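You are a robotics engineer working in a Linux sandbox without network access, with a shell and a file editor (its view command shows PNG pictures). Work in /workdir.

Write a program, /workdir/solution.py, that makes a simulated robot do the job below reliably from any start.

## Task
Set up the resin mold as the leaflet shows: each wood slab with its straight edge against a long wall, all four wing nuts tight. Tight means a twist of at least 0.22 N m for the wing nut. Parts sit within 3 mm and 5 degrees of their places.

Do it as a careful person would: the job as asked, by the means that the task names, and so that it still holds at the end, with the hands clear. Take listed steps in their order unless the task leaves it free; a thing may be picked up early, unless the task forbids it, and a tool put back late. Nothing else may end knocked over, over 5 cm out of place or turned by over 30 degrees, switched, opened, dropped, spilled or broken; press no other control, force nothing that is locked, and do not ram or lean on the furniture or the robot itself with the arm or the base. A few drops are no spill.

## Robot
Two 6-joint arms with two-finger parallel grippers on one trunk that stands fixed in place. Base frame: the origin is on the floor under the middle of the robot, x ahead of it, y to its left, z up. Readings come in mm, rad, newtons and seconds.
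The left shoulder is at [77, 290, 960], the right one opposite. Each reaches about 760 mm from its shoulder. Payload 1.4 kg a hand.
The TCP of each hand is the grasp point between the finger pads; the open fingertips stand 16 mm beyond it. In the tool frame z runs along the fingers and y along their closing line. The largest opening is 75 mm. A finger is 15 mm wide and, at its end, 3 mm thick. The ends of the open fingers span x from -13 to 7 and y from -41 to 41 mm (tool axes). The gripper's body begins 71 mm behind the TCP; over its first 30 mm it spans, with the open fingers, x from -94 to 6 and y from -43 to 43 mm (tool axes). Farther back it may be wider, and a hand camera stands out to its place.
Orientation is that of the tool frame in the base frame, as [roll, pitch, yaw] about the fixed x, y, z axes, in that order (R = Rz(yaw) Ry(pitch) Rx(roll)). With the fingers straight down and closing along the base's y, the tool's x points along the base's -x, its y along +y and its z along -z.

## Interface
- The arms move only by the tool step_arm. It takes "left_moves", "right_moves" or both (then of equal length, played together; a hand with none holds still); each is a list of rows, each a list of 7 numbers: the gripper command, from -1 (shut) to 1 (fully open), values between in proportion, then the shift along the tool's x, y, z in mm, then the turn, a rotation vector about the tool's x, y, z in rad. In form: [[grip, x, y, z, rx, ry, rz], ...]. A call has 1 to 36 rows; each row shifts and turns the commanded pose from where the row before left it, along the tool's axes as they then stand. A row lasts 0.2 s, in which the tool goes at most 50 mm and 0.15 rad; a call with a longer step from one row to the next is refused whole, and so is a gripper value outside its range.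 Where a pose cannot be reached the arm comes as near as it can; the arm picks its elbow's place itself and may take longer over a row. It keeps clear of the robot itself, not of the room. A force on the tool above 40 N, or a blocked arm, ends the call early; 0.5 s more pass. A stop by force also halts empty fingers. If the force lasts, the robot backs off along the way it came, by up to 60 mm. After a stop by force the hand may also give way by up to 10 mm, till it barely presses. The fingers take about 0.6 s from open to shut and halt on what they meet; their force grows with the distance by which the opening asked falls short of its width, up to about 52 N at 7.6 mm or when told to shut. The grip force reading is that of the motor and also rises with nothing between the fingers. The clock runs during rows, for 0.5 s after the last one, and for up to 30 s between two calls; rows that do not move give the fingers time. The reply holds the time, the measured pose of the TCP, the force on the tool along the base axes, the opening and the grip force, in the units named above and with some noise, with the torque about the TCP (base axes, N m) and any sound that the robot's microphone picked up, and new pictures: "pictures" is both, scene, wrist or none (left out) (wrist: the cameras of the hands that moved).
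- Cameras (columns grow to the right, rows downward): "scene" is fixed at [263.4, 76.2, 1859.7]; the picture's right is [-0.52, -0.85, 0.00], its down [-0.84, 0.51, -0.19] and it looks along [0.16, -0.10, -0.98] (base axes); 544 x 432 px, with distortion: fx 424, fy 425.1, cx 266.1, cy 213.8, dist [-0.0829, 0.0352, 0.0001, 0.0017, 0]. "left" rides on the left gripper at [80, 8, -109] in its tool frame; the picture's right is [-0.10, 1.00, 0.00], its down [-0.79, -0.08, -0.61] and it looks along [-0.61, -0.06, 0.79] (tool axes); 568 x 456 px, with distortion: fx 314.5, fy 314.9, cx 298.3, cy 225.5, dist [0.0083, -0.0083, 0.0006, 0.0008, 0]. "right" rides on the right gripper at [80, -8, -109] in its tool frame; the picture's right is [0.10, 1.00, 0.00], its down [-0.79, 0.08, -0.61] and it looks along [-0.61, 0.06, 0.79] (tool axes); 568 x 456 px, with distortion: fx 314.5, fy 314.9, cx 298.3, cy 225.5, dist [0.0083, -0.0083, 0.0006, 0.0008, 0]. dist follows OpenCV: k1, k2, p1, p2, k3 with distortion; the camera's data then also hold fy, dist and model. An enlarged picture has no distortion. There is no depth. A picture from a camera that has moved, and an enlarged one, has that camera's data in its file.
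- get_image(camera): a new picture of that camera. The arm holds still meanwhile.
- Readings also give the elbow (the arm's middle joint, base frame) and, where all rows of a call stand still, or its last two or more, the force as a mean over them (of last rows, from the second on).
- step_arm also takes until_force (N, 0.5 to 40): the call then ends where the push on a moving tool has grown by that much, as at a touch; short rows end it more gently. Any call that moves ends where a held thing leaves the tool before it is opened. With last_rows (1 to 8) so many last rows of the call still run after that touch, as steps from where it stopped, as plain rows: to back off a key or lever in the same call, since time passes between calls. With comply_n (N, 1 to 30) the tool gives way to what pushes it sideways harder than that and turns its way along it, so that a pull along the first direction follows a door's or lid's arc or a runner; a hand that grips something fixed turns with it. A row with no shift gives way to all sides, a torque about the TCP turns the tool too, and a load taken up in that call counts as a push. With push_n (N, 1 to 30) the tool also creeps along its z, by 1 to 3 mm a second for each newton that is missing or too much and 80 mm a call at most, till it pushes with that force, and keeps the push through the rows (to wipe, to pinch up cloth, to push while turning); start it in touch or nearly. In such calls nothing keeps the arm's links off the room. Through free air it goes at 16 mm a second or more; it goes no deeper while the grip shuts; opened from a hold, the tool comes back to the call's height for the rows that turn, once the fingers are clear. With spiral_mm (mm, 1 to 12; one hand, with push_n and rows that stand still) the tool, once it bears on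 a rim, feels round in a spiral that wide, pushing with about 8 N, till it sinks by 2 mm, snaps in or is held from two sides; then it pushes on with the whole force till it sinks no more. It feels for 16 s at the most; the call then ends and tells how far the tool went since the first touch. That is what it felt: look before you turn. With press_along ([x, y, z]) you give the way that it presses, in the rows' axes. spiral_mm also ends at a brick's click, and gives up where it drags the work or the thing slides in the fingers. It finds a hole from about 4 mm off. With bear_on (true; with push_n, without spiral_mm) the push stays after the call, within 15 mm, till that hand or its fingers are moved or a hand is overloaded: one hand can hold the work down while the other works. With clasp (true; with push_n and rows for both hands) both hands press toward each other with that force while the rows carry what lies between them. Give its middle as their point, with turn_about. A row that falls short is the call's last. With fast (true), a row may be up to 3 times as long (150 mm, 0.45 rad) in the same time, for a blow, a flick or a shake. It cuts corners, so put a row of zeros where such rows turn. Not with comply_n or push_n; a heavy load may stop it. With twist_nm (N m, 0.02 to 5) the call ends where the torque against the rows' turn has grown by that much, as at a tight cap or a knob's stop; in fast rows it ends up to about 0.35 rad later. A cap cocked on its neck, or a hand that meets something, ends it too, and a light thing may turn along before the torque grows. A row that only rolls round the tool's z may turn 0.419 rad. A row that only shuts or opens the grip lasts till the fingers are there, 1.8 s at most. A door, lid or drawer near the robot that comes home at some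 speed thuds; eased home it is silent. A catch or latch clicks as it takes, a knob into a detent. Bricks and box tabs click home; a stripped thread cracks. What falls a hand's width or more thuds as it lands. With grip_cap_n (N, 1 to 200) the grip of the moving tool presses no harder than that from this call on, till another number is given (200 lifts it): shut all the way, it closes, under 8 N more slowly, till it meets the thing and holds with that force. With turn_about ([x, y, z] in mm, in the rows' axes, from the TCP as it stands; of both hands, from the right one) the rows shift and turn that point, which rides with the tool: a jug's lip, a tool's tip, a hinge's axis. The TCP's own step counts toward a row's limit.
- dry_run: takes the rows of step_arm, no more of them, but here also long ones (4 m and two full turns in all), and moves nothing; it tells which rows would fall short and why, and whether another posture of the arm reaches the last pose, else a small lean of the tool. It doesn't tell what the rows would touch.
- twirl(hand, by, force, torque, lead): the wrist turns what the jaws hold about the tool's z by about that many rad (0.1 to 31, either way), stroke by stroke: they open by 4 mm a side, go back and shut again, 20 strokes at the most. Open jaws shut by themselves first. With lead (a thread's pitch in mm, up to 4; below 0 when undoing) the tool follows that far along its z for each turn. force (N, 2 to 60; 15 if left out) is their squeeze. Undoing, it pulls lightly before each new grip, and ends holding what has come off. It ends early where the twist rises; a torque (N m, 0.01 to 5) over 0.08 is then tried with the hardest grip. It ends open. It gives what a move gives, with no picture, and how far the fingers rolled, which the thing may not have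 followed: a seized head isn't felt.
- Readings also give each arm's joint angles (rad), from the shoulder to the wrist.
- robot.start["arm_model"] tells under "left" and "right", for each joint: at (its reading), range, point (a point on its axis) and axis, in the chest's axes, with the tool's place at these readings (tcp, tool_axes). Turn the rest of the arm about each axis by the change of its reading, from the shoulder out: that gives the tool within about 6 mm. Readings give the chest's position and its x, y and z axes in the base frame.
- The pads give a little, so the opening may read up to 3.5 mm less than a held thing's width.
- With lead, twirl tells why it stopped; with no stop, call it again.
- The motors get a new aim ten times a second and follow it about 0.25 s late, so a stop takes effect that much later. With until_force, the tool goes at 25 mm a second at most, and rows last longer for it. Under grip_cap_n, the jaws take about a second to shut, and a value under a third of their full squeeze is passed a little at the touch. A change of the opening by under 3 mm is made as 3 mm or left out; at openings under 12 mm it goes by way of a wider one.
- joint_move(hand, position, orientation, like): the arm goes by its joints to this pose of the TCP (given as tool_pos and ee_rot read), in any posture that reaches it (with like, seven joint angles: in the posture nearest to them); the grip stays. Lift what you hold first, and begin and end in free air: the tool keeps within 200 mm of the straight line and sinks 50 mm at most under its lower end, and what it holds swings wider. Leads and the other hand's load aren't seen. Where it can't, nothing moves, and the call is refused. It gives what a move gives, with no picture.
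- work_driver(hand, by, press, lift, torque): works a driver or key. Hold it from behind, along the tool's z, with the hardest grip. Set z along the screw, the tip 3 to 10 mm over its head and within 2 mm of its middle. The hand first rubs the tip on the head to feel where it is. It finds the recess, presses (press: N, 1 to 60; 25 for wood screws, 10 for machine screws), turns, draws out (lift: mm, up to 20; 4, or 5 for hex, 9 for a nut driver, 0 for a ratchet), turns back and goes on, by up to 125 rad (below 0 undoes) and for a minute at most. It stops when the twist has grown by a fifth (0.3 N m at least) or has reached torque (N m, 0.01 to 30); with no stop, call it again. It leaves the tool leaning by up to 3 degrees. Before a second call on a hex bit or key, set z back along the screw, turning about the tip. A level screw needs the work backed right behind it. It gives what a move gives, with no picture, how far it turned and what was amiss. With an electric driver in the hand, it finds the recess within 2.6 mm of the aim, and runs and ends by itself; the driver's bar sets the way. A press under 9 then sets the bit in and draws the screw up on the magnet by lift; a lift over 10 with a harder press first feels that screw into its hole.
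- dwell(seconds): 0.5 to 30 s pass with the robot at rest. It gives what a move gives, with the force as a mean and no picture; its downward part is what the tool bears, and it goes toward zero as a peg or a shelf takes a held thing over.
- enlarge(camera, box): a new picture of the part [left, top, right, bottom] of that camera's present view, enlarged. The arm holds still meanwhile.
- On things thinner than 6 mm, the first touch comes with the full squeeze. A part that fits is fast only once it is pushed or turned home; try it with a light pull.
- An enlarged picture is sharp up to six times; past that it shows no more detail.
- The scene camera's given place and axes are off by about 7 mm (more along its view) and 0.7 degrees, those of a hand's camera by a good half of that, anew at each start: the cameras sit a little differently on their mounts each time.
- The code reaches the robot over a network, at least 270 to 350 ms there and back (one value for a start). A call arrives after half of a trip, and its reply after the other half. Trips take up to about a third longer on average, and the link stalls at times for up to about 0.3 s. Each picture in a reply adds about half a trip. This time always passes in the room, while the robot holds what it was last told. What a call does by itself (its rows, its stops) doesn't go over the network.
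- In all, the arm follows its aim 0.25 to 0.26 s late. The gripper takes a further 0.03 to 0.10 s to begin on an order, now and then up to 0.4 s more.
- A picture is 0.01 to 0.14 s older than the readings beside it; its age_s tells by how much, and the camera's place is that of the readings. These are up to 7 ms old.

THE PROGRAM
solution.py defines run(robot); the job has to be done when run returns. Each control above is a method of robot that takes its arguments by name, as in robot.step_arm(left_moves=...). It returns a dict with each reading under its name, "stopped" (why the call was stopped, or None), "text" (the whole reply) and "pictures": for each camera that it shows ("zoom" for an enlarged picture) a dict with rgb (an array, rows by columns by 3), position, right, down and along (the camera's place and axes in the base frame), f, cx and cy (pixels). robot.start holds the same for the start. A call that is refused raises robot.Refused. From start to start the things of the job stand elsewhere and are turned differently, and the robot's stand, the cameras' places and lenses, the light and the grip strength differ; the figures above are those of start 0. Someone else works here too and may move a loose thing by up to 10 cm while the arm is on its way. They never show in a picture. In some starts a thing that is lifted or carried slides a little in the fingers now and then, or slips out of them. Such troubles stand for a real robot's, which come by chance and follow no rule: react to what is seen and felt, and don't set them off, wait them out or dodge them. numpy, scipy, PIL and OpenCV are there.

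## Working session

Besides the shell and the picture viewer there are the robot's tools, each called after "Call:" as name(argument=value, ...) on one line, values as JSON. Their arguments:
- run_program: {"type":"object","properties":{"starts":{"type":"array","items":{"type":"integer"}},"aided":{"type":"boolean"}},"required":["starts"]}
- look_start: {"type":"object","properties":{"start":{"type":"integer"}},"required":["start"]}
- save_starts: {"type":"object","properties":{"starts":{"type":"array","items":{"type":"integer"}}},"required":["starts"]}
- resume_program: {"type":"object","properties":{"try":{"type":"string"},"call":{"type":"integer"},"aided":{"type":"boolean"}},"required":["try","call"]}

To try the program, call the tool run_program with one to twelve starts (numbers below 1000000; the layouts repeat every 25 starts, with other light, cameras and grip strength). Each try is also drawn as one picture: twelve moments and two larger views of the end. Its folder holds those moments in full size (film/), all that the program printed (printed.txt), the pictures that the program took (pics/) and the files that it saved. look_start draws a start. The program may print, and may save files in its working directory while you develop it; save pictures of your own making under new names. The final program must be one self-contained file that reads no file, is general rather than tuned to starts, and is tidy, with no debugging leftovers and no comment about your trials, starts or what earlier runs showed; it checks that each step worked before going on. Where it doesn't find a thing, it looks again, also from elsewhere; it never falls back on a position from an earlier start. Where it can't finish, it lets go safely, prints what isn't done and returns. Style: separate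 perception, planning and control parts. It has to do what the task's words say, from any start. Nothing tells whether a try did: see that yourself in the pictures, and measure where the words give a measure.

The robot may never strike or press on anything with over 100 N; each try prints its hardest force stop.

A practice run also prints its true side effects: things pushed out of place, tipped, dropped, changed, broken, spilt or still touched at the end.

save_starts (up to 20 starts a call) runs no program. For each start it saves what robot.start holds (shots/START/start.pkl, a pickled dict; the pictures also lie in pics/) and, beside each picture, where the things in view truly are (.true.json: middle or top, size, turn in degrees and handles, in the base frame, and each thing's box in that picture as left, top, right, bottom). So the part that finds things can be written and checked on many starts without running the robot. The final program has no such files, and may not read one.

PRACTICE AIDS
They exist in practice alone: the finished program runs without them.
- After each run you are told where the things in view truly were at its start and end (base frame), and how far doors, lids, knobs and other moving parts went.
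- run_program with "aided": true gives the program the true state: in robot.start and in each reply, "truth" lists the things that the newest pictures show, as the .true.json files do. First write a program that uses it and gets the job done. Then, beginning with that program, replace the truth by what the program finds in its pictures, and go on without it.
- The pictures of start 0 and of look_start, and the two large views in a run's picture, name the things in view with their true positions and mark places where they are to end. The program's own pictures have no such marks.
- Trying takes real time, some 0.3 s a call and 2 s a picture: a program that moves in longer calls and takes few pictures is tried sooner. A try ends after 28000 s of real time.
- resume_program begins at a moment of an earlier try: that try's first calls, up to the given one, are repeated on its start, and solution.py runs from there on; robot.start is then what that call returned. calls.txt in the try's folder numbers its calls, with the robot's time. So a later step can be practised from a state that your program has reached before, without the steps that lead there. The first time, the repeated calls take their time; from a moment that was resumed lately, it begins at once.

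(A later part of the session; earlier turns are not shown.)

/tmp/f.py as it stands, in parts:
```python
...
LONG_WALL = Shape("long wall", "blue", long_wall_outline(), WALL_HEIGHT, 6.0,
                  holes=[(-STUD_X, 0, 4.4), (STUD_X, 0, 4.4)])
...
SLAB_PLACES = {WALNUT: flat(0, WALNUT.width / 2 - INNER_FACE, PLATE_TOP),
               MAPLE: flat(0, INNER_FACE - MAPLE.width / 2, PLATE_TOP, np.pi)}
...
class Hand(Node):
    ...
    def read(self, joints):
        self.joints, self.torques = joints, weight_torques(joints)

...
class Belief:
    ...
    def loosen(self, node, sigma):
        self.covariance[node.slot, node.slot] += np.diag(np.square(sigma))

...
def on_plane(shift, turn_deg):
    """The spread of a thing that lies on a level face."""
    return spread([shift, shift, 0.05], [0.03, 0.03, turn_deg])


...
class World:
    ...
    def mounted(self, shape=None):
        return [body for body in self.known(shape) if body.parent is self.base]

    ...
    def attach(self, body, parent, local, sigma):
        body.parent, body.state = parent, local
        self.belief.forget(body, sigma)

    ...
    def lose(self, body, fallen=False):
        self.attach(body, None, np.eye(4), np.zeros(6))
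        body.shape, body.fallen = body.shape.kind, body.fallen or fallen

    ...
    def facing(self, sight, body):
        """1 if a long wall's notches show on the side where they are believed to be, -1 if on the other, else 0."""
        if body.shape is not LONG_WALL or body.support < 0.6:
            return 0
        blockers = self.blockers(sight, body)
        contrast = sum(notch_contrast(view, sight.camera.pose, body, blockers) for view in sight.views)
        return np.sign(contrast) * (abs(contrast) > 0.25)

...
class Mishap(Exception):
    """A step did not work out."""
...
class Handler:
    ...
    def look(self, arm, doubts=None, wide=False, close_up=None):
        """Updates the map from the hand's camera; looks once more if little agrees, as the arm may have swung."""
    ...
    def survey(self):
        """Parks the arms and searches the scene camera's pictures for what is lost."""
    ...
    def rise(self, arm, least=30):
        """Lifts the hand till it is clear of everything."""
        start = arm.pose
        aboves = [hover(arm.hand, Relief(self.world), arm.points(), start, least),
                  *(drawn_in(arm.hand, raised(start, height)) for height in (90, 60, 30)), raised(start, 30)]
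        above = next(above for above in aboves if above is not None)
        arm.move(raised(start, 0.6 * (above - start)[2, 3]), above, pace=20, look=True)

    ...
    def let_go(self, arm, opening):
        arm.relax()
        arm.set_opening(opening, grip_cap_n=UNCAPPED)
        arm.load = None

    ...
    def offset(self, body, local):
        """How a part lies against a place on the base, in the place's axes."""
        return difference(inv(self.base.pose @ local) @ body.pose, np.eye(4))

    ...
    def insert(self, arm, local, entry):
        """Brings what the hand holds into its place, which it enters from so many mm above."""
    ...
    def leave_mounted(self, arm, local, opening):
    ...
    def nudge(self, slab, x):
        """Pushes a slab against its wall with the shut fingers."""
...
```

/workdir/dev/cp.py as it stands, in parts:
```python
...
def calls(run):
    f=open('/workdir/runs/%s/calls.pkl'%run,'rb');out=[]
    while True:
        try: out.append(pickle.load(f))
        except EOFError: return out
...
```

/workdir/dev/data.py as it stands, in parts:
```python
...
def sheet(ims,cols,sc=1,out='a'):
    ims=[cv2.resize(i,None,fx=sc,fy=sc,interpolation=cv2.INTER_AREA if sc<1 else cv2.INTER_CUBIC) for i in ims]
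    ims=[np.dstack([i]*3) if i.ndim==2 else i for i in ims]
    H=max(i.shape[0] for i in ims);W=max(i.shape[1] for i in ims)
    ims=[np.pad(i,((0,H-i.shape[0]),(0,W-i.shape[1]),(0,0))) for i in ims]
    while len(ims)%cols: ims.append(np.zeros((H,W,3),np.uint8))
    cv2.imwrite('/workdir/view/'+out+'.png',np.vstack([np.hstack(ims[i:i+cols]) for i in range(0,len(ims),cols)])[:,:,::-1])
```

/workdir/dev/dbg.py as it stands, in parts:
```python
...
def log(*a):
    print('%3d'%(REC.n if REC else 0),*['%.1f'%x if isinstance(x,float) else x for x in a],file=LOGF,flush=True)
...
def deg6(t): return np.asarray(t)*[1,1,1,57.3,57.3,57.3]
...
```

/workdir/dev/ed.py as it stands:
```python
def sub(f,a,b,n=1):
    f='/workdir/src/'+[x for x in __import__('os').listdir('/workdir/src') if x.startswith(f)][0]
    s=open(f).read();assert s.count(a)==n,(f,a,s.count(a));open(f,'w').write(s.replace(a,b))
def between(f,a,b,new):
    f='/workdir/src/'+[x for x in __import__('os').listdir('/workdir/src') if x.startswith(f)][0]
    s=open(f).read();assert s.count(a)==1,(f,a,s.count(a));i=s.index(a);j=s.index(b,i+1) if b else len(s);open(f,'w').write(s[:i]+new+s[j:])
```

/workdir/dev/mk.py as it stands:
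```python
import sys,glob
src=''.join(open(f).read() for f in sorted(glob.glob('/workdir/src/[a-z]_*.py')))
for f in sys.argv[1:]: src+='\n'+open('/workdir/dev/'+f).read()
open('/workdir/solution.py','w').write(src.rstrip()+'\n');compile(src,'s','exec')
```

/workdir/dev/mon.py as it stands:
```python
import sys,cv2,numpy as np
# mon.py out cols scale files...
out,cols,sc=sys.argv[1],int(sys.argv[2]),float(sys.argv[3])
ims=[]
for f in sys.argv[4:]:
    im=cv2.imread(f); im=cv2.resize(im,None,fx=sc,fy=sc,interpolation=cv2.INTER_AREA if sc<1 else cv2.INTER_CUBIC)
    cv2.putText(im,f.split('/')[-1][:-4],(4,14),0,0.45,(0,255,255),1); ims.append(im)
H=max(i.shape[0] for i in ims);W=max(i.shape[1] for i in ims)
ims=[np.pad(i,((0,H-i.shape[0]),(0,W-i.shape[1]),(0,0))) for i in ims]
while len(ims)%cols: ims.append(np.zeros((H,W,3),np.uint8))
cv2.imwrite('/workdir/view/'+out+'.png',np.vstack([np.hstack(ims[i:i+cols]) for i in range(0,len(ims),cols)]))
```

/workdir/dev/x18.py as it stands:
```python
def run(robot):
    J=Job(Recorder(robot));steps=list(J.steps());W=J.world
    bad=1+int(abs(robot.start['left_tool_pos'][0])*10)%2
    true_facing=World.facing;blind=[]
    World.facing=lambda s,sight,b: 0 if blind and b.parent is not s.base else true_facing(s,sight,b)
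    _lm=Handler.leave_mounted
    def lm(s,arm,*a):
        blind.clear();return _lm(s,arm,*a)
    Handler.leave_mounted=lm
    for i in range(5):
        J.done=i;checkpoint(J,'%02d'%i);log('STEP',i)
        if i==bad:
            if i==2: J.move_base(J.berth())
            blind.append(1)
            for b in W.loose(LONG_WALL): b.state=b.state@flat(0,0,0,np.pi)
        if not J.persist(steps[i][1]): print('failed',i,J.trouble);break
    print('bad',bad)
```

Call:
run_program(starts=[136,138,143,145])

```text
start 136: the program ran to its end; ended at 372 s after 142 calls; force stops 0; side effects: none; picture: runs/061_start136/film.png
truly, at the start (base frame, mm): long mold wall middle [559.0, 241.0, 753.0], turned -10.0 degrees; short mold wall middle [425.0, 108.0, 753.0], turned 4.0 degrees; walnut slab middle [550.0, -138.0, 749.0], turned -3.0 degrees; clamp bar middle [454.0, 372.0, 749.0], turned -92.0 degrees; long mold wall middle [514.0, 309.0, 753.0], turned -1.0 degrees; short mold wall middle [407.0, -58.0, 753.0], turned -172.0 degrees; maple slab middle [578.0, -241.0, 749.0], turned 8.0 degrees; clamp bar middle [627.0, 439.0, 749.0], turned 163.0 degrees; wing nut middle [425.0, -253.0, 750.0], turned -31.0 degrees; wing nut middle [523.0, -315.0, 750.0], turned 175.0 degrees; wing nut middle [593.0, -317.0, 750.0], turned 158.0 degrees; wing nut middle [759.0, -297.0, 750.0], turned -77.0 degrees; mold base middle [570.0, 50.0, 772.0], turned -90.0 degrees
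truly, at the end (base frame, mm): long mold wall middle [347.0, 46.0, 768.0], turned -88.0 degrees; short mold wall middle [424.0, 165.0, 768.0], turned 92.0 degrees; walnut slab middle [550.0, -138.0, 749.0], turned -3.0 degrees; clamp bar middle [454.0, 372.0, 749.0], turned -92.0 degrees; long mold wall middle [509.0, 51.0, 768.0], turned 92.0 degrees; short mold wall middle [431.0, -68.0, 768.0], turned 92.0 degrees; maple slab middle [578.0, -241.0, 749.0], turned 8.0 degrees; clamp bar middle [627.0, 439.0, 749.0], turned 163.0 degrees; wing nut middle [425.0, -253.0, 750.0], turned -31.0 degrees; wing nut middle [523.0, -315.0, 750.0], turned 175.0 degrees; wing nut middle [593.0, -317.0, 750.0], turned 158.0 degrees; wing nut middle [759.0, -297.0, 750.0], turned -77.0 degrees; mold base middle [428.0, 49.0, 772.0], turned -88.0 degrees; mold leaflet middle [819.0, 50.0, 873.0], turned -90.0 degrees
bad 1

start 138: the program ran to its end; ended at 358 s after 142 calls; force stops 0; side effects: none; picture: runs/061_start138/film.png
truly, at the start (base frame, mm): long mold wall middle [498.0, 396.0, 753.0], turned -5.0 degrees; short mold wall middle [372.0, 280.0, 753.0], turned 7.0 degrees; walnut slab middle [527.0, -14.0, 749.0], turned -1.0 degrees; clamp bar middle [407.0, 540.0, 749.0], turned 91.0 degrees; long mold wall middle [533.0, 471.0, 753.0], turned 3.0 degrees; short mold wall middle [382.0, 54.0, 753.0], turned 4.0 degrees; maple slab middle [544.0, -100.0, 749.0], turned 4.0 degrees; clamp bar middle [468.0, 600.0, 749.0], turned 79.0 degrees; wing nut middle [358.0, -194.0, 750.0], turned 20.0 degrees; wing nut middle [508.0, -201.0, 750.0], turned 116.0 degrees; wing nut middle [494.0, -291.0, 750.0], turned -34.0 degrees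; wing nut middle [570.0, -256.0, 750.0], turned -116.0 degrees; mold base middle [520.0, 200.0, 772.0], turned -90.0 degrees
truly, at the end (base frame, mm): long mold wall middle [323.0, 199.0, 768.0], turned -91.0 degrees; short mold wall middle [403.0, 82.0, 768.0], turned -91.0 degrees; walnut slab middle [527.0, -14.0, 749.0], turned -1.0 degrees; clamp bar middle [407.0, 540.0, 749.0], turned 91.0 degrees; long mold wall middle [486.0, 197.0, 768.0], turned 89.0 degrees; short mold wall middle [405.0, 313.0, 768.0], turned 89.0 degrees; maple slab middle [544.0, -100.0, 749.0], turned 4.0 degrees; clamp bar middle [468.0, 600.0, 749.0], turned 79.0 degrees; wing nut middle [358.0, -194.0, 750.0], turned 20.0 degrees; wing nut middle [508.0, -201.0, 750.0], turned 116.0 degrees; wing nut middle [494.0, -291.0, 750.0], turned -34.0 degrees; wing nut middle [570.0, -256.0, 750.0], turned -116.0 degrees; mold base middle [405.0, 197.0, 772.0], turned -91.0 degrees; mold leaflet middle [755.0, 178.0, 873.0], turned -91.0 degrees
bad 2

start 143: the program ran to its end; ended at 449 s after 168 calls; force stops 0; side effects: none; picture: runs/061_start143/film.png
truly, at the start (base frame, mm): long mold wall middle [515.0, 264.0, 753.0], turned 16.0 degrees; short mold wall middle [403.0, 126.0, 753.0], turned 7.0 degrees; walnut slab middle [559.0, -138.0, 749.0], turned -4.0 degrees; clamp bar middle [504.0, 527.0, 749.0], turned 71.0 degrees; long mold wall middle [534.0, 345.0, 753.0], turned 1.0 degrees; short mold wall middle [399.0, -57.0, 753.0], turned -1.0 degrees; maple slab middle [553.0, -231.0, 749.0], turned 5.0 degrees; clamp bar middle [605.0, 411.0, 749.0], turned -97.0 degrees; wing nut middle [407.0, -313.0, 750.0], turned -80.0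 degrees; wing nut middle [492.0, -424.0, 750.0], turned 150.0 degrees; wing nut middle [557.0, -401.0, 750.0], turned -148.0 degrees; wing nut middle [566.0, -335.0, 750.0], turned -63.0 degrees; mold base middle [570.0, 50.0, 772.0], turned -90.0 degrees
truly, at the end (base frame, mm): long mold wall middle [341.0, 48.0, 768.0], turned -89.0 degrees; short mold wall middle [419.0, 166.0, 768.0], turned 92.0 degrees; walnut slab middle [559.0, -138.0, 749.0], turned -4.0 degrees; clamp bar middle [504.0, 527.0, 749.0], turned 71.0 degrees; long mold wall middle [504.0, 52.0, 768.0], turned -88.0 degrees; short mold wall middle [426.0, -66.0, 768.0], turned -88.0 degrees; maple slab middle [553.0, -231.0, 749.0], turned 5.0 degrees; clamp bar middle [605.0, 411.0, 749.0], turned -97.0 degrees; wing nut middle [407.0, -313.0, 750.0], turned -80.0 degrees; wing nut middle [492.0, -424.0, 750.0], turned 150.0 degrees; wing nut middle [557.0, -401.0, 750.0], turned -148.0 degrees; wing nut middle [566.0, -335.0, 750.0], turned -63.0 degrees; mold base middle [423.0, 50.0, 772.0], turned -89.0 degrees; mold leaflet middle [797.0, 2.0, 873.0], turned -88.0 degrees
bad 1

start 145: the program ran to its end; ended at 1282 s after 541 calls; force stops 0; side effects: river end0 is still touched; picture: runs/061_start145/film.png
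truly, at the start (base frame, mm): long mold wall middle [495.0, 244.0, 753.0], turned -5.0 degrees; short mold wall middle [395.0, 125.0, 753.0], turned -15.0 degrees; walnut slab middle [534.0, -153.0, 749.0], turned -2.0 degrees; clamp bar middle [617.0, 468.0, 749.0], turned -90.0 degrees; long mold wall middle [575.0, 340.0, 753.0], turned -10.0 degrees; short mold wall middle [390.0, -40.0, 753.0], turned 7.0 degrees; maple slab middle [583.0, -230.0, 749.0], turned 1.0 degrees; clamp bar middle [561.0, 420.0, 749.0], turned -90.0 degrees; wing nut middle [504.0, -319.0, 750.0], turned -5.0 degrees; wing nut middle [511.0, -440.0, 750.0], turned -33.0 degrees; wing nut middle [676.0, -317.0, 750.0], turned 137.0 degrees; wing nut middle [526.0, -380.0, 750.0], turned 117.0 degrees; mold base middle [570.0, 50.0, 772.0], turned -90.0 degrees
truly, at the end (base frame, mm): long mold wall middle [345.0, 44.0, 768.0], turned -88.0 degrees; short mold wall middle [418.0, 164.0, 810.0], turned -88.0 degrees; walnut slab middle [534.0, -153.0, 749.0], turned -2.0 degrees; clamp bar middle [617.0, 468.0, 749.0], turned -90.0 degrees; long mold wall middle [507.0, 48.0, 768.0], turned -89.0 degrees; short mold wall middle [383.0, -187.0, 753.0], turned 47.0 degrees; maple slab middle [583.0, -230.0, 749.0], turned 1.0 degrees; clamp bar middle [561.0, 420.0, 749.0], turned -90.0 degrees; wing nut middle [504.0, -319.0, 750.0], turned -5.0 degrees; wing nut middle [511.0, -440.0, 750.0], turned -33.0 degrees; wing nut middle [676.0, -317.0, 750.0], turned 137.0 degrees; wing nut middle [526.0, -380.0, 750.0], turned 117.0 degrees; mold base middle [426.0, 47.0, 772.0], turned -88.0 degrees; mold leaflet middle [820.0, 24.0, 873.0], turned -89.0 degrees
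failed 3 the short wall did not go in
bad 2
```

```bash
cd /workdir; for s in 136 138 143; do echo == $s; sed -n '/STEP 1/,/STEP 3/p' runs/061_start$s/log.txt | grep -E "STEP|MISH|MISS|found|survey|mounted|plan|ALERT|text:|down|shut|held" | cut -c1-170; done
```

```text
== 136
 18 STEP 1
 18 plan long wall left True 1.6 [511.2 309.5] [484.7  50.5]
 22   shut 21.6 21.6 [  0.   0. 180.]
 23   held [ 0.3 -0.1 -1.7 -0.   0.3 -0. ]
 32   MISSING ['long wall']
 32   mounted long wall [ 0.1  0.1  0.   0.  -0.   0. ] 234.2 1.0 -1.0
 32 MISHAP the long wall is not in its place
 39    found long wall True 1.00 [486.1  49.9  14.6  -1.1  -2.3  90. ] False
 39    found long wall True 1.00 [555.9 241.2   0.    0.    0.  -10.1] False
 39 survey lost []
 39 plan long wall left False 3.2 [485.9  49.9] [488. 310.]
 43   shut 21.6 21.6 [ 15.7  -0.  179.3]
 44   held [-1.9  0.  -1.3  0.1 -0.3  0.3]
 47   down [-2.5  0.7  0.9 -0.1  0.4  0.1]
 50 plan long wall left True 0.4 [555.6 241. ] [484.7  50.2]
 54   shut 21.6 21.6 [  0. -10.   0.]
 55   held [-0.7 -0.1 -1.1 -0.  -0.3  0. ]
 62   mounted long wall [-0.  -0.3  0.   0.   0.  -0. ] 216.3 1.0 1.0
 62 STEP 2
 62 plan short wall right False 2.5 [403.  -57.3] [ 400. -190.]
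 67   shut 11.0 12.0 [0. 0. 0.]
 68   held [-1.9  0.  -0.7 -0.1 -0.6  0. ]
 71   down [-0.3 -0.3  0.5 -0.2  0.1  0.2]
 74 plan short wall left False 2.6 [420.7 108.1] [400. 260.]
 80   shut 11.0 12.0 [  0.   0. 180.]
 81   held [-0.2 -0.3  1.4  0.3  0.9 -0.2]
 84   down [-0.7  0.2 -1.1  0.1  0.2  0.5]
 98 plan long wall left True 0.8 [486.4 310.5] [504.8  50.7]
102   shut 21.6 21.6 [ 31.3  -0.  177.3]
103   held [-2.5 -0.  -1.7 -0.  -0.2  0.1]
110   mounted long wall [-0.  -0.3  0.   0.   0.   0.1] 188.4 1.0 0.0
110 STEP 3
== 138
 20 STEP 1
 20 plan long wall left True 0.0 [496.7 395.5] [436.7 199.3]
 26   shut 21.4 21.6 [0. 0. 0.]
 27   held [-1.  -0.1  1.2 -0.1  0.1 -0.2]
 34   mounted long wall [-0.1 -0.3  0.   0.   0.  -0.1] 236.2 1.0 1.0
 34 STEP 2
 34 plan short wall left False 2.4 [379.7  53.3] [376. -40.]
 39   shut 11.2 12.0 [  0.   0. 180.]
 40   held [-1.3 -0.2 -1.2  0.1  0.2 -0.3]
 43   down [-0.4  0.7  0.1  0.1 -0.1 -0. ]
 46 plan short wall left False 2.4 [369.9 278.7] [376. 385.]
 52   shut 11.0 12.0 [0. 0. 0.]
 53   held [ 0.1 -0.1 -0.4  0.4  0.6 -0.1]
 56   down [ 3.1  0.4 -0.1  0.1 -0.4 -0.1]
 69 plan long wall left True 0.3 [531.6 469. ] [483.1 195.3]
 75   shut 21.6 21.6 [ 15.7  -0.  179.3]
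 76   held [0.5 0.  0.3 0.1 0.6 0.1]
 83   mounted long wall [ 0.1 -0.3  0.   0.  -0.   0.1] 215.6 1.0 -1.0
 83 MISHAP the long wall is not in its place
 92    found long wall True 1.00 [484.  196.   15.3  -0.2  -0.1 -90.7] False
 92 survey lost []
 92 plan long wall left False 2.3 [484.  195.9] [552. 210.]
 96   shut 21.4 21.6 [0. 0. 0.]
 97   held [-1.2  0.  -0.6  0.   0.1  0.1]
100   down [-0.   0.1  0.5 -0.5  0.3 -0.2]
103 plan long wall left True 0.0 [552.8 209.8] [483.4 195.1]
107   shut 21.4 21.6 [0. 0. 0.]
108   held [1.3 0.  2.2 0.  0.9 0.1]
115   mounted long wall [-0.4 -0.3  0.   0.   0.  -0. ] 191.6 1.0 1.0
115 STEP 3
== 143
 19 STEP 1
 19 plan long wall left False 2.9 [531.9 348.8] [448. 410.]
 23   shut 21.6 21.6 [ 15.7  -0.  179.3]
 24   held [-0.6 -0.1 -0.2 -0.  -0.   0.1]
 27   down [-2.5  1.1  0.9  0.1  0.4  0.1]
 30 plan long wall left True 0.4 [445.5 410.6] [488.8  53.5]
 35   shut 21.6 21.6 [  0. -10.   0.]
 36   held [ 2.6 -0.  -0.7 -0.   0.5  0. ]
 44   mounted long wall [ 0.  -0.1  0.  -0.   0.  -0.2] 209.6 1.0 -1.0
 44 MISHAP the long wall is not in its place
 52    found long wall True 1.00 [513.5 267.   -0.   -0.    0.   15.9] False
 52    found long wall True 1.00 [489.1  52.8  14.5  -0.4  -0.8  90.2] False
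 52 survey lost []
 52 plan long wall left False 3.2 [489.1  52.8] [426. 285.]
 56   shut 21.6 21.6 [ 15.7  -0.  179.3]
 57   held [-1.7 -0.  -0.5 -0.1 -0.3  0. ]
 61   down [-0.3 -1.8  2.8 -0.3  0.  -0.1]
 64 plan long wall left True 0.4 [513.2 266.6] [488.4  52.9]
 68   shut 21.6 21.6 [  0. -10.   0.]
 69   held [-1.8 -0.1 -1.8 -0.1 -0.2 -0.2]
 76   mounted long wall [ 0.   0.1  0.  -0.   0.  -0.2] 212.7 1.0 1.0
 76 STEP 2
 76 plan short wall right False 2.5 [399.1 -54.2] [ 404. -190.]
 82   shut 11.2 12.0 [0. 0. 0.]
 83   held [-1.6  0.  -0.4  0.  -0.  -0.2]
 86   down [-0.5 -0.6 -0.9 -0.1  0.   0.1]
 89 plan short wall left False 2.9 [402.2 127.7] [404. 360.]
 95   shut 11.0 12.0 [  0.   0. 180.]
 96   held [-0.7 -0.1  1.2  0.8 -2.9 -0.4]
 99   down [ 0.3  0.7  0.4 -0.2  0.1  0.1]
113 plan long wall left True 0.7 [427.4 285. ] [502.6  55.3]
117   shut 21.6 21.6 [ 31.3  -0.  177.3]
118   held [ 0.2 -0.1 -0.5  0.   0.   0.2]
119    text: stopped in row 5 (left hand): the held thing left the tool; the commanded pose is now the measured one
119 MISHAP the left arm was stopped: stopped in row 5 (left hand): the held thing left the tool; the commanded pose is now the measured one
120   ALERT dropped long wall [439.6 274.5 849.9]
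128    found long wall True 1.00 [446.9 232.2  -0.    0.    0.    5.4] False
128 survey lost []
128 plan long wall left True 2.6 [446.8 232.2] [502.8  55.5]
132   shut 21.6 21.6 [ 0. 11.  0.]
133   held [-1.8 -0.1 -1.7 -0.   0.2  0. ]
141   mounted long wall [ 0.   0.1  0.  -0.   0.   0.3] 176.6 1.0 0.0
141 STEP 3
```

View /workdir/runs/061_start143/film.png

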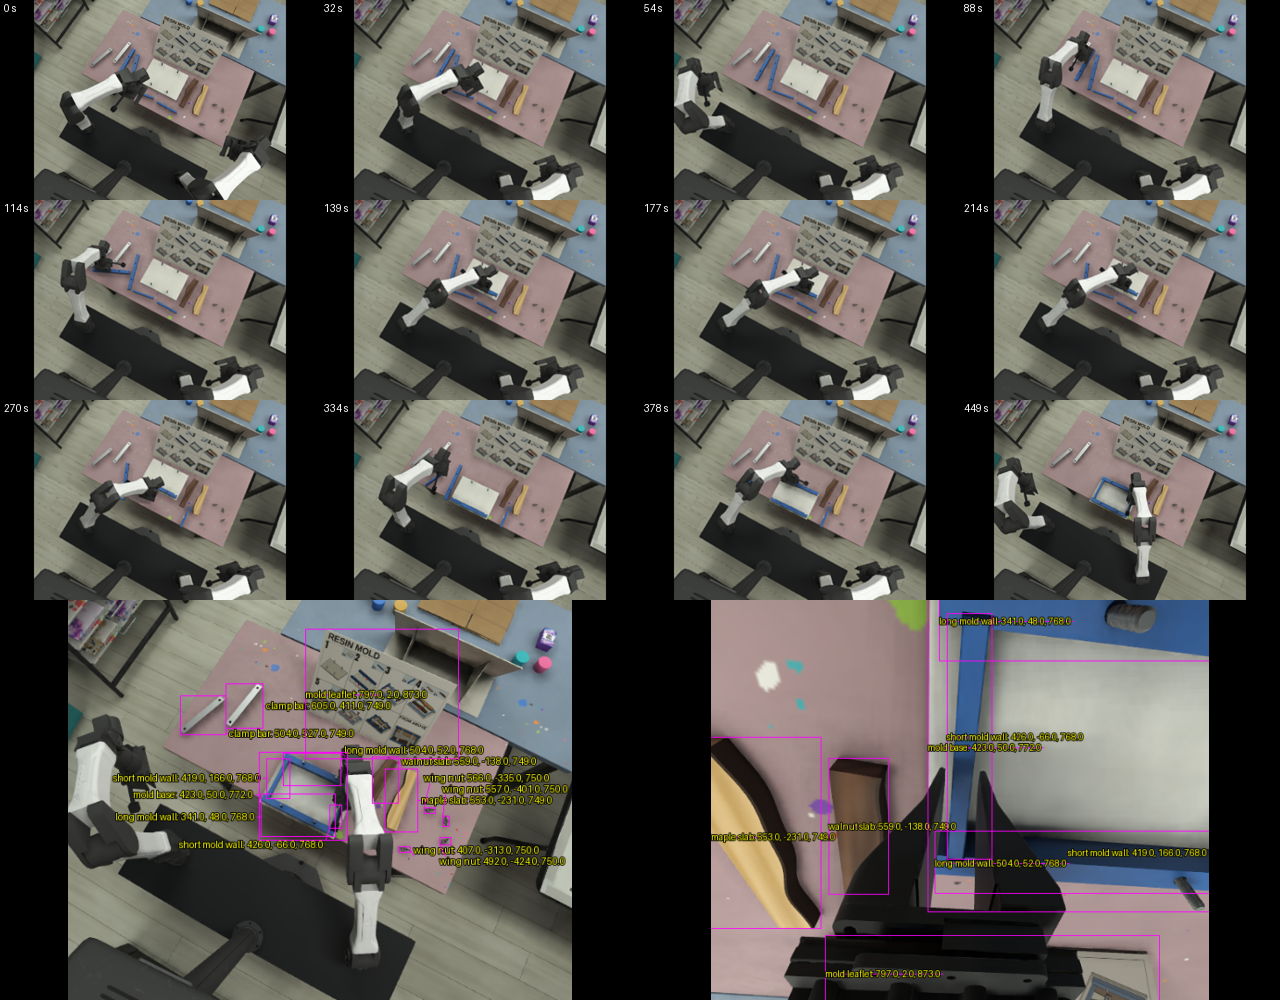

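```bash
cd /workdir; cat > /tmp/p.py <<'EOF'
import sys;sys.path.insert(0,'/workdir/dev')
from ed import *
between('h_','    def leave_mounted(','    def nudge(','''    def leave_mounted(self, arm, local, opening):
        world, body = self.world, arm.load
        self.let_go(arm, opening)
        play = on_plane(2, 1) if body.shape in SLAB_PLACES else on_plane(0.5, 0.3)
        for other in world.mounted():
            world.belief.loosen(other, on_plane(0.25, 0.1))
        world.attach(body, self.base, local, play)
        world.belief.loosen(self.base, on_plane(1.5, 0.5))
        self.rise(arm)
        sight = self.look(arm, {self.base: on_plane(6, 3)} | ({body: 3 * play} if body.shape in SLAB_PLACES else {}))
        log('  mounted', body.shape.name, deg6(self.offset(body, local)), body.seen, body.support, world.facing(sight, body))
        astray = body.seen > 40 and body.support < 0.35
        if body.shape is LONG_WALL and not astray:
            astray = (world.facing(sight, body) or world.facing(self.survey(), body)) < 0
        if astray:
            world.lose(body, fallen=True)
            raise Mishap(f"the {body.shape.name} is not in its place")

''')
EOF
python /tmp/p.py; python dev/final.py /tmp/f.py
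python - <<'EOF'
exec(open('/workdir/dev/cp.py').read())
C=calls('061_start143');ims=[]
for n in (116,118,131,133,141):
    for m in (n,n-1,n-2,n-3):
        P=C[m][2].get('pictures',{})
        if 'left' in P: ims.append(cv2.imdecode(P['left']['rgb'],1));break
for n in range(121,129):
    P=C[n][2].get('pictures',{})
    if 'zoom' in P: ims.append(cv2.imdecode(P['zoom']['rgb'],1))
sheet(ims[:9],3,1,'m5')
EOF
```

```text
unused run
unused local edges _eye
unused top set()
undefined set()
2775 lines
```

View /workdir/view/m5.png

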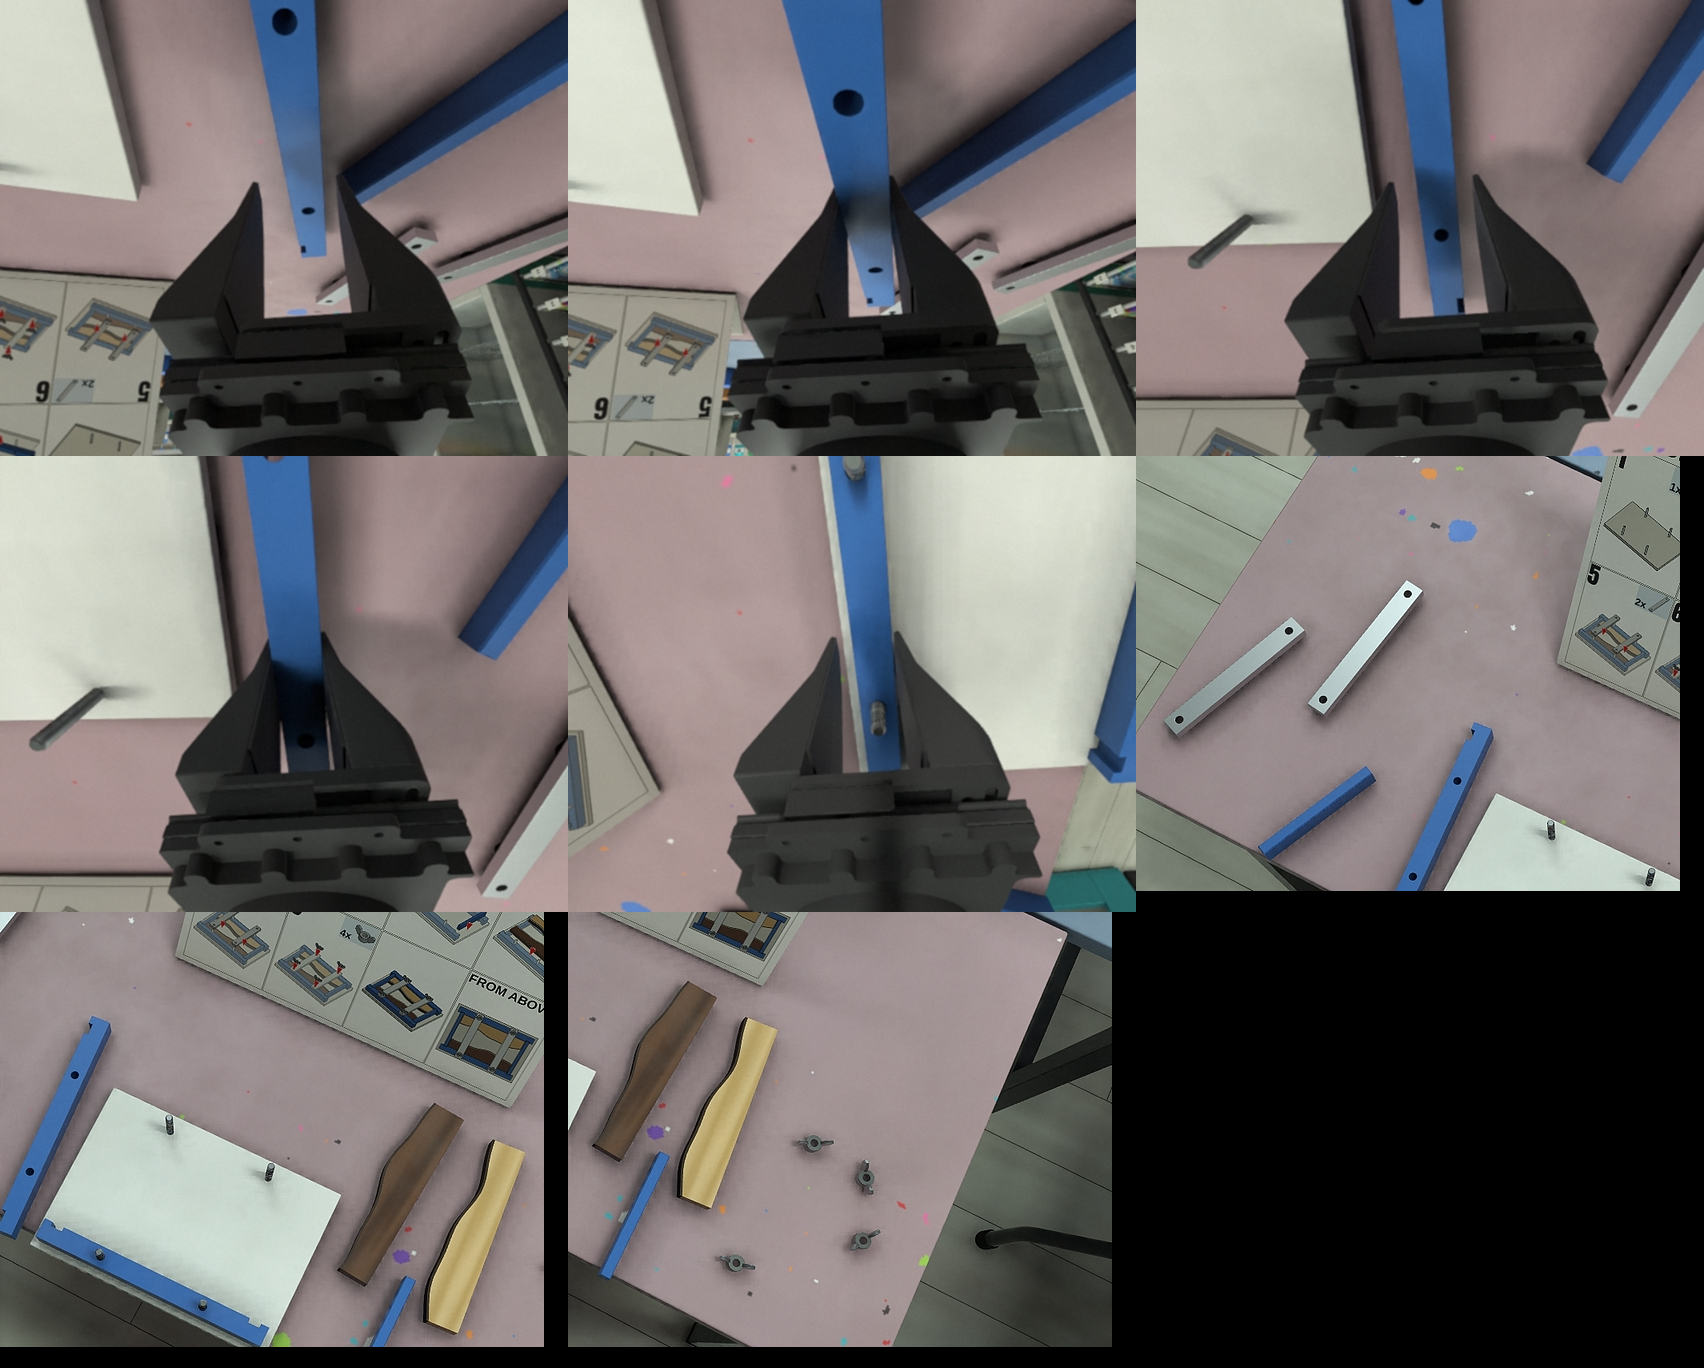

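```bash
cd /workdir; python dev/mk.py dbg.py x18.py; sed -i 's/bad=1+int(abs(robot.start\[.left_tool_pos.\]\[0\])\*10)%2/bad=2/' solution.py; grep -n "bad=" solution.py
```

```text
2872:    bad=2
```

Call:
run_program(starts=[145,141])

```text
start 145: the program ran to its end; ended at 443 s after 172 calls; force stops 0; side effects: none; picture: runs/062_start145/film.png
truly, at the start (base frame, mm): long mold wall middle [495.0, 244.0, 753.0], turned -5.0 degrees; short mold wall middle [395.0, 125.0, 753.0], turned -15.0 degrees; walnut slab middle [534.0, -153.0, 749.0], turned -2.0 degrees; clamp bar middle [617.0, 468.0, 749.0], turned -90.0 degrees; long mold wall middle [575.0, 340.0, 753.0], turned -10.0 degrees; short mold wall middle [390.0, -40.0, 753.0], turned 7.0 degrees; maple slab middle [583.0, -230.0, 749.0], turned 1.0 degrees; clamp bar middle [561.0, 420.0, 749.0], turned -90.0 degrees; wing nut middle [504.0, -319.0, 750.0], turned -5.0 degrees; wing nut middle [511.0, -440.0, 750.0], turned -33.0 degrees; wing nut middle [676.0, -317.0, 750.0], turned 137.0 degrees; wing nut middle [526.0, -380.0, 750.0], turned 117.0 degrees; mold base middle [570.0, 50.0, 772.0], turned -90.0 degrees
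truly, at the end (base frame, mm): long mold wall middle [343.0, 48.0, 768.0], turned -89.0 degrees; short mold wall middle [422.0, 167.0, 768.0], turned -88.0 degrees; walnut slab middle [534.0, -153.0, 749.0], turned -2.0 degrees; clamp bar middle [617.0, 468.0, 749.0], turned -90.0 degrees; long mold wall middle [506.0, 53.0, 768.0], turned 91.0 degrees; short mold wall middle [427.0, -65.0, 768.0], turned 92.0 degrees; maple slab middle [583.0, -230.0, 749.0], turned 1.0 degrees; clamp bar middle [561.0, 420.0, 749.0], turned -90.0 degrees; wing nut middle [504.0, -319.0, 750.0], turned -5.0 degrees; wing nut middle [511.0, -440.0, 750.0], turned -33.0 degrees; wing nut middle [676.0, -317.0, 750.0], turned 137.0 degrees; wing nut middle [526.0, -380.0, 750.0], turned 117.0 degrees; mold base middle [424.0, 51.0, 772.0], turned -88.0 degrees; mold leaflet middle [820.0, 24.0, 873.0], turned -89.0 degrees
bad 2

start 141: the program ran to its end; ended at 469 s after 174 calls; force stops 0; side effects: none; picture: runs/062_start141/film.png
truly, at the start (base frame, mm): long mold wall middle [554.0, 198.0, 753.0], turned -2.0 degrees; short mold wall middle [374.0, 88.0, 753.0], turned 10.0 degrees; walnut slab middle [536.0, -198.0, 749.0], turned 3.0 degrees; clamp bar middle [556.0, 315.0, 749.0], turned -90.0 degrees; long mold wall middle [526.0, 264.0, 753.0], turned 0.0 degrees; short mold wall middle [400.0, -128.0, 753.0], turned -3.0 degrees; maple slab middle [478.0, -305.0, 749.0], turned -15.0 degrees; clamp bar middle [672.0, 430.0, 749.0], turned -148.0 degrees; wing nut middle [417.0, -479.0, 750.0], turned -152.0 degrees; wing nut middle [521.0, -431.0, 750.0], turned -105.0 degrees; wing nut middle [687.0, -356.0, 750.0], turned 21.0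 degrees; wing nut middle [751.0, -314.0, 750.0], turned -135.0 degrees
truly, at the end (base frame, mm): long mold wall middle [503.0, 2.0, 768.0], turned 92.0 degrees; short mold wall middle [418.0, 116.0, 768.0], turned -88.0 degrees; walnut slab middle [536.0, -198.0, 749.0], turned 3.0 degrees; clamp bar middle [556.0, 315.0, 749.0], turned -90.0 degrees; long mold wall middle [341.0, -3.0, 768.0], turned -89.0 degrees; short mold wall middle [426.0, -116.0, 768.0], turned -88.0 degrees; maple slab middle [478.0, -305.0, 749.0], turned -15.0 degrees; clamp bar middle [672.0, 430.0, 749.0], turned -148.0 degrees; wing nut middle [417.0, -479.0, 750.0], turned -152.0 degrees; wing nut middle [521.0, -431.0, 750.0], turned -105.0 degrees; wing nut middle [687.0, -356.0, 750.0], turned 21.0 degrees; wing nut middle [751.0, -314.0, 750.0], turned -135.0 degrees; mold base middle [422.0, 0.0, 772.0], turned -88.0 degrees; mold leaflet middle [814.0, 31.0, 873.0], turned -91.0 degrees
bad 2
```

View /workdir/runs/058_start179/film.png

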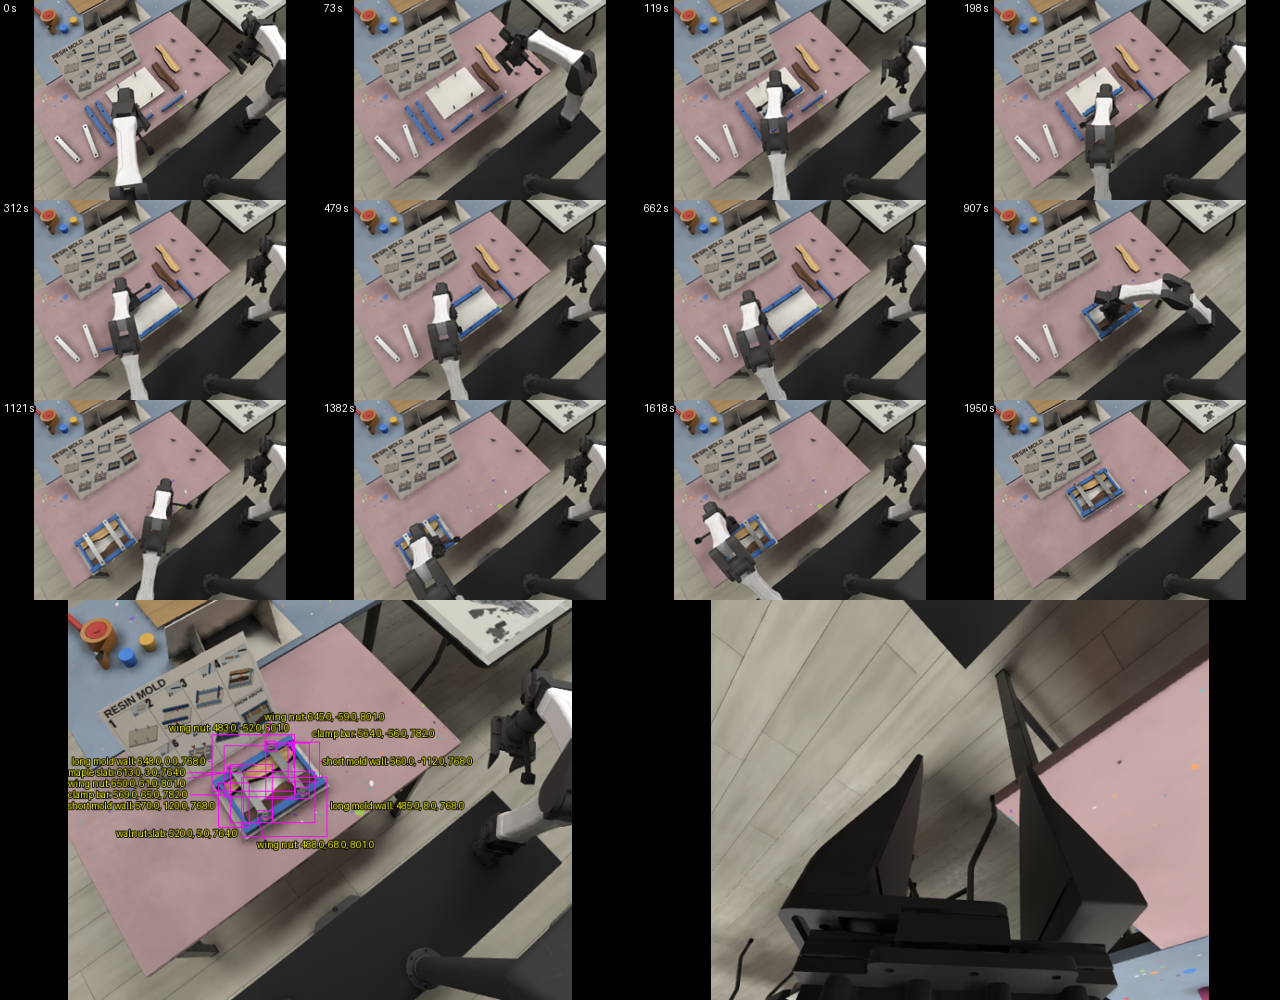

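```bash
cd /workdir; cp dev/final_058.py solution.py; P=runs/058_start179/pics; ls $P | grep png | sed -n 30,135p | tr '\n' ' '; awk '$2>290 && $2<800 && NR%15==0' runs/058_start179/calls.txt | tr '\n' ';'
```

```text
069_left.png 073_left.png 076_scene.png 077_zoom.png 078_zoom.png 079_zoom.png 080_zoom.png 081_left.png 086_left.png 087_left.png 093_left.png 096_right.png 110_right.png 112_left.png 117_left.png 118_left.png 124_left.png 125_left.png 129_left.png 130_left.png 132_left.png 133_left.png 134_left.png 141_left.png 142_left.png 146_left.png 148_left.png 149_left.png 155_left.png 157_left.png 158_left.png 159_left.png 160_left.png 167_left.png 170_left.png 171_left.png 177_left.png 178_left.png 184_left.png 185_left.png 186_left.png 193_left.png 194_left.png 195_left.png 196_left.png 197_left.png 198_left.png 205_left.png 208_left.png 209_left.png 215_left.png 216_left.png 221_left.png 222_left.png 223_left.png 224_left.png 225_left.png 226_left.png 233_left.png 234_left.png 235_left.png 236_left.png 237_left.png 243_left.png 247_left.png 248_left.png 253_left.png 254_left.png 258_left.png 259_left.png 260_left.png 262_left.png 268_left.png 269_left.png 270_left.png 271_left.png 272_left.png 273_left.png 280_left.png 283_left.png 284_left.png 289_left.png 290_left.png 295_left.png 296_left.png 297_left.png 298_left.png 304_left.png 305_left.png 306_left.png 307_left.png 308_left.png 309_left.png 316_left.png 319_left.png 320_left.png 325_left.png 326_left.png 330_left.png 332_left.png 333_left.png 339_left.png 340_left.png 341_left.png 342_left.png 343_left.png 105 296.3 s step_arm;120 333.4 s step_arm;135 365.5 s step_arm;150 389.7 s step_arm;165 419.5 s step_arm;180 447.3 s step_arm;195 477.7 s step_arm;210 504.8 s step_arm;225 534.8 s step_arm;240 566.9 s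 step_arm;255 593.1 s step_arm;270 623.7 s step_arm;285 652.9 s step_arm;300 683.4 s step_arm;315 712.1 s step_arm;330 739.4 s step_arm;345 768.0 s step_arm;360 795.4 s step_arm;
```

```bash
cd /workdir; P=runs/058_start179/pics; python dev/mon.py m6 4 0.8 $(for n in 125 129 130 132 133 134 141 142 146 148 149 155 157 160 167 333; do echo $P/${n}_left.png; done);  ls $P | grep png | sed -n 135,160p | tr '\n' ' '
```

```text
343_left.png 344_left.png 351_left.png 354_left.png 355_left.png 361_left.png 362_left.png 366_left.png 367_left.png 368_left.png 369_left.png 370_left.png 371_left.png 378_left.png 379_left.png 380_left.png 381_left.png 382_left.png 383_left.png 389_left.png 392_left.png 393_left.png 399_left.png 400_left.png 405_left.png 406_left.png 
```

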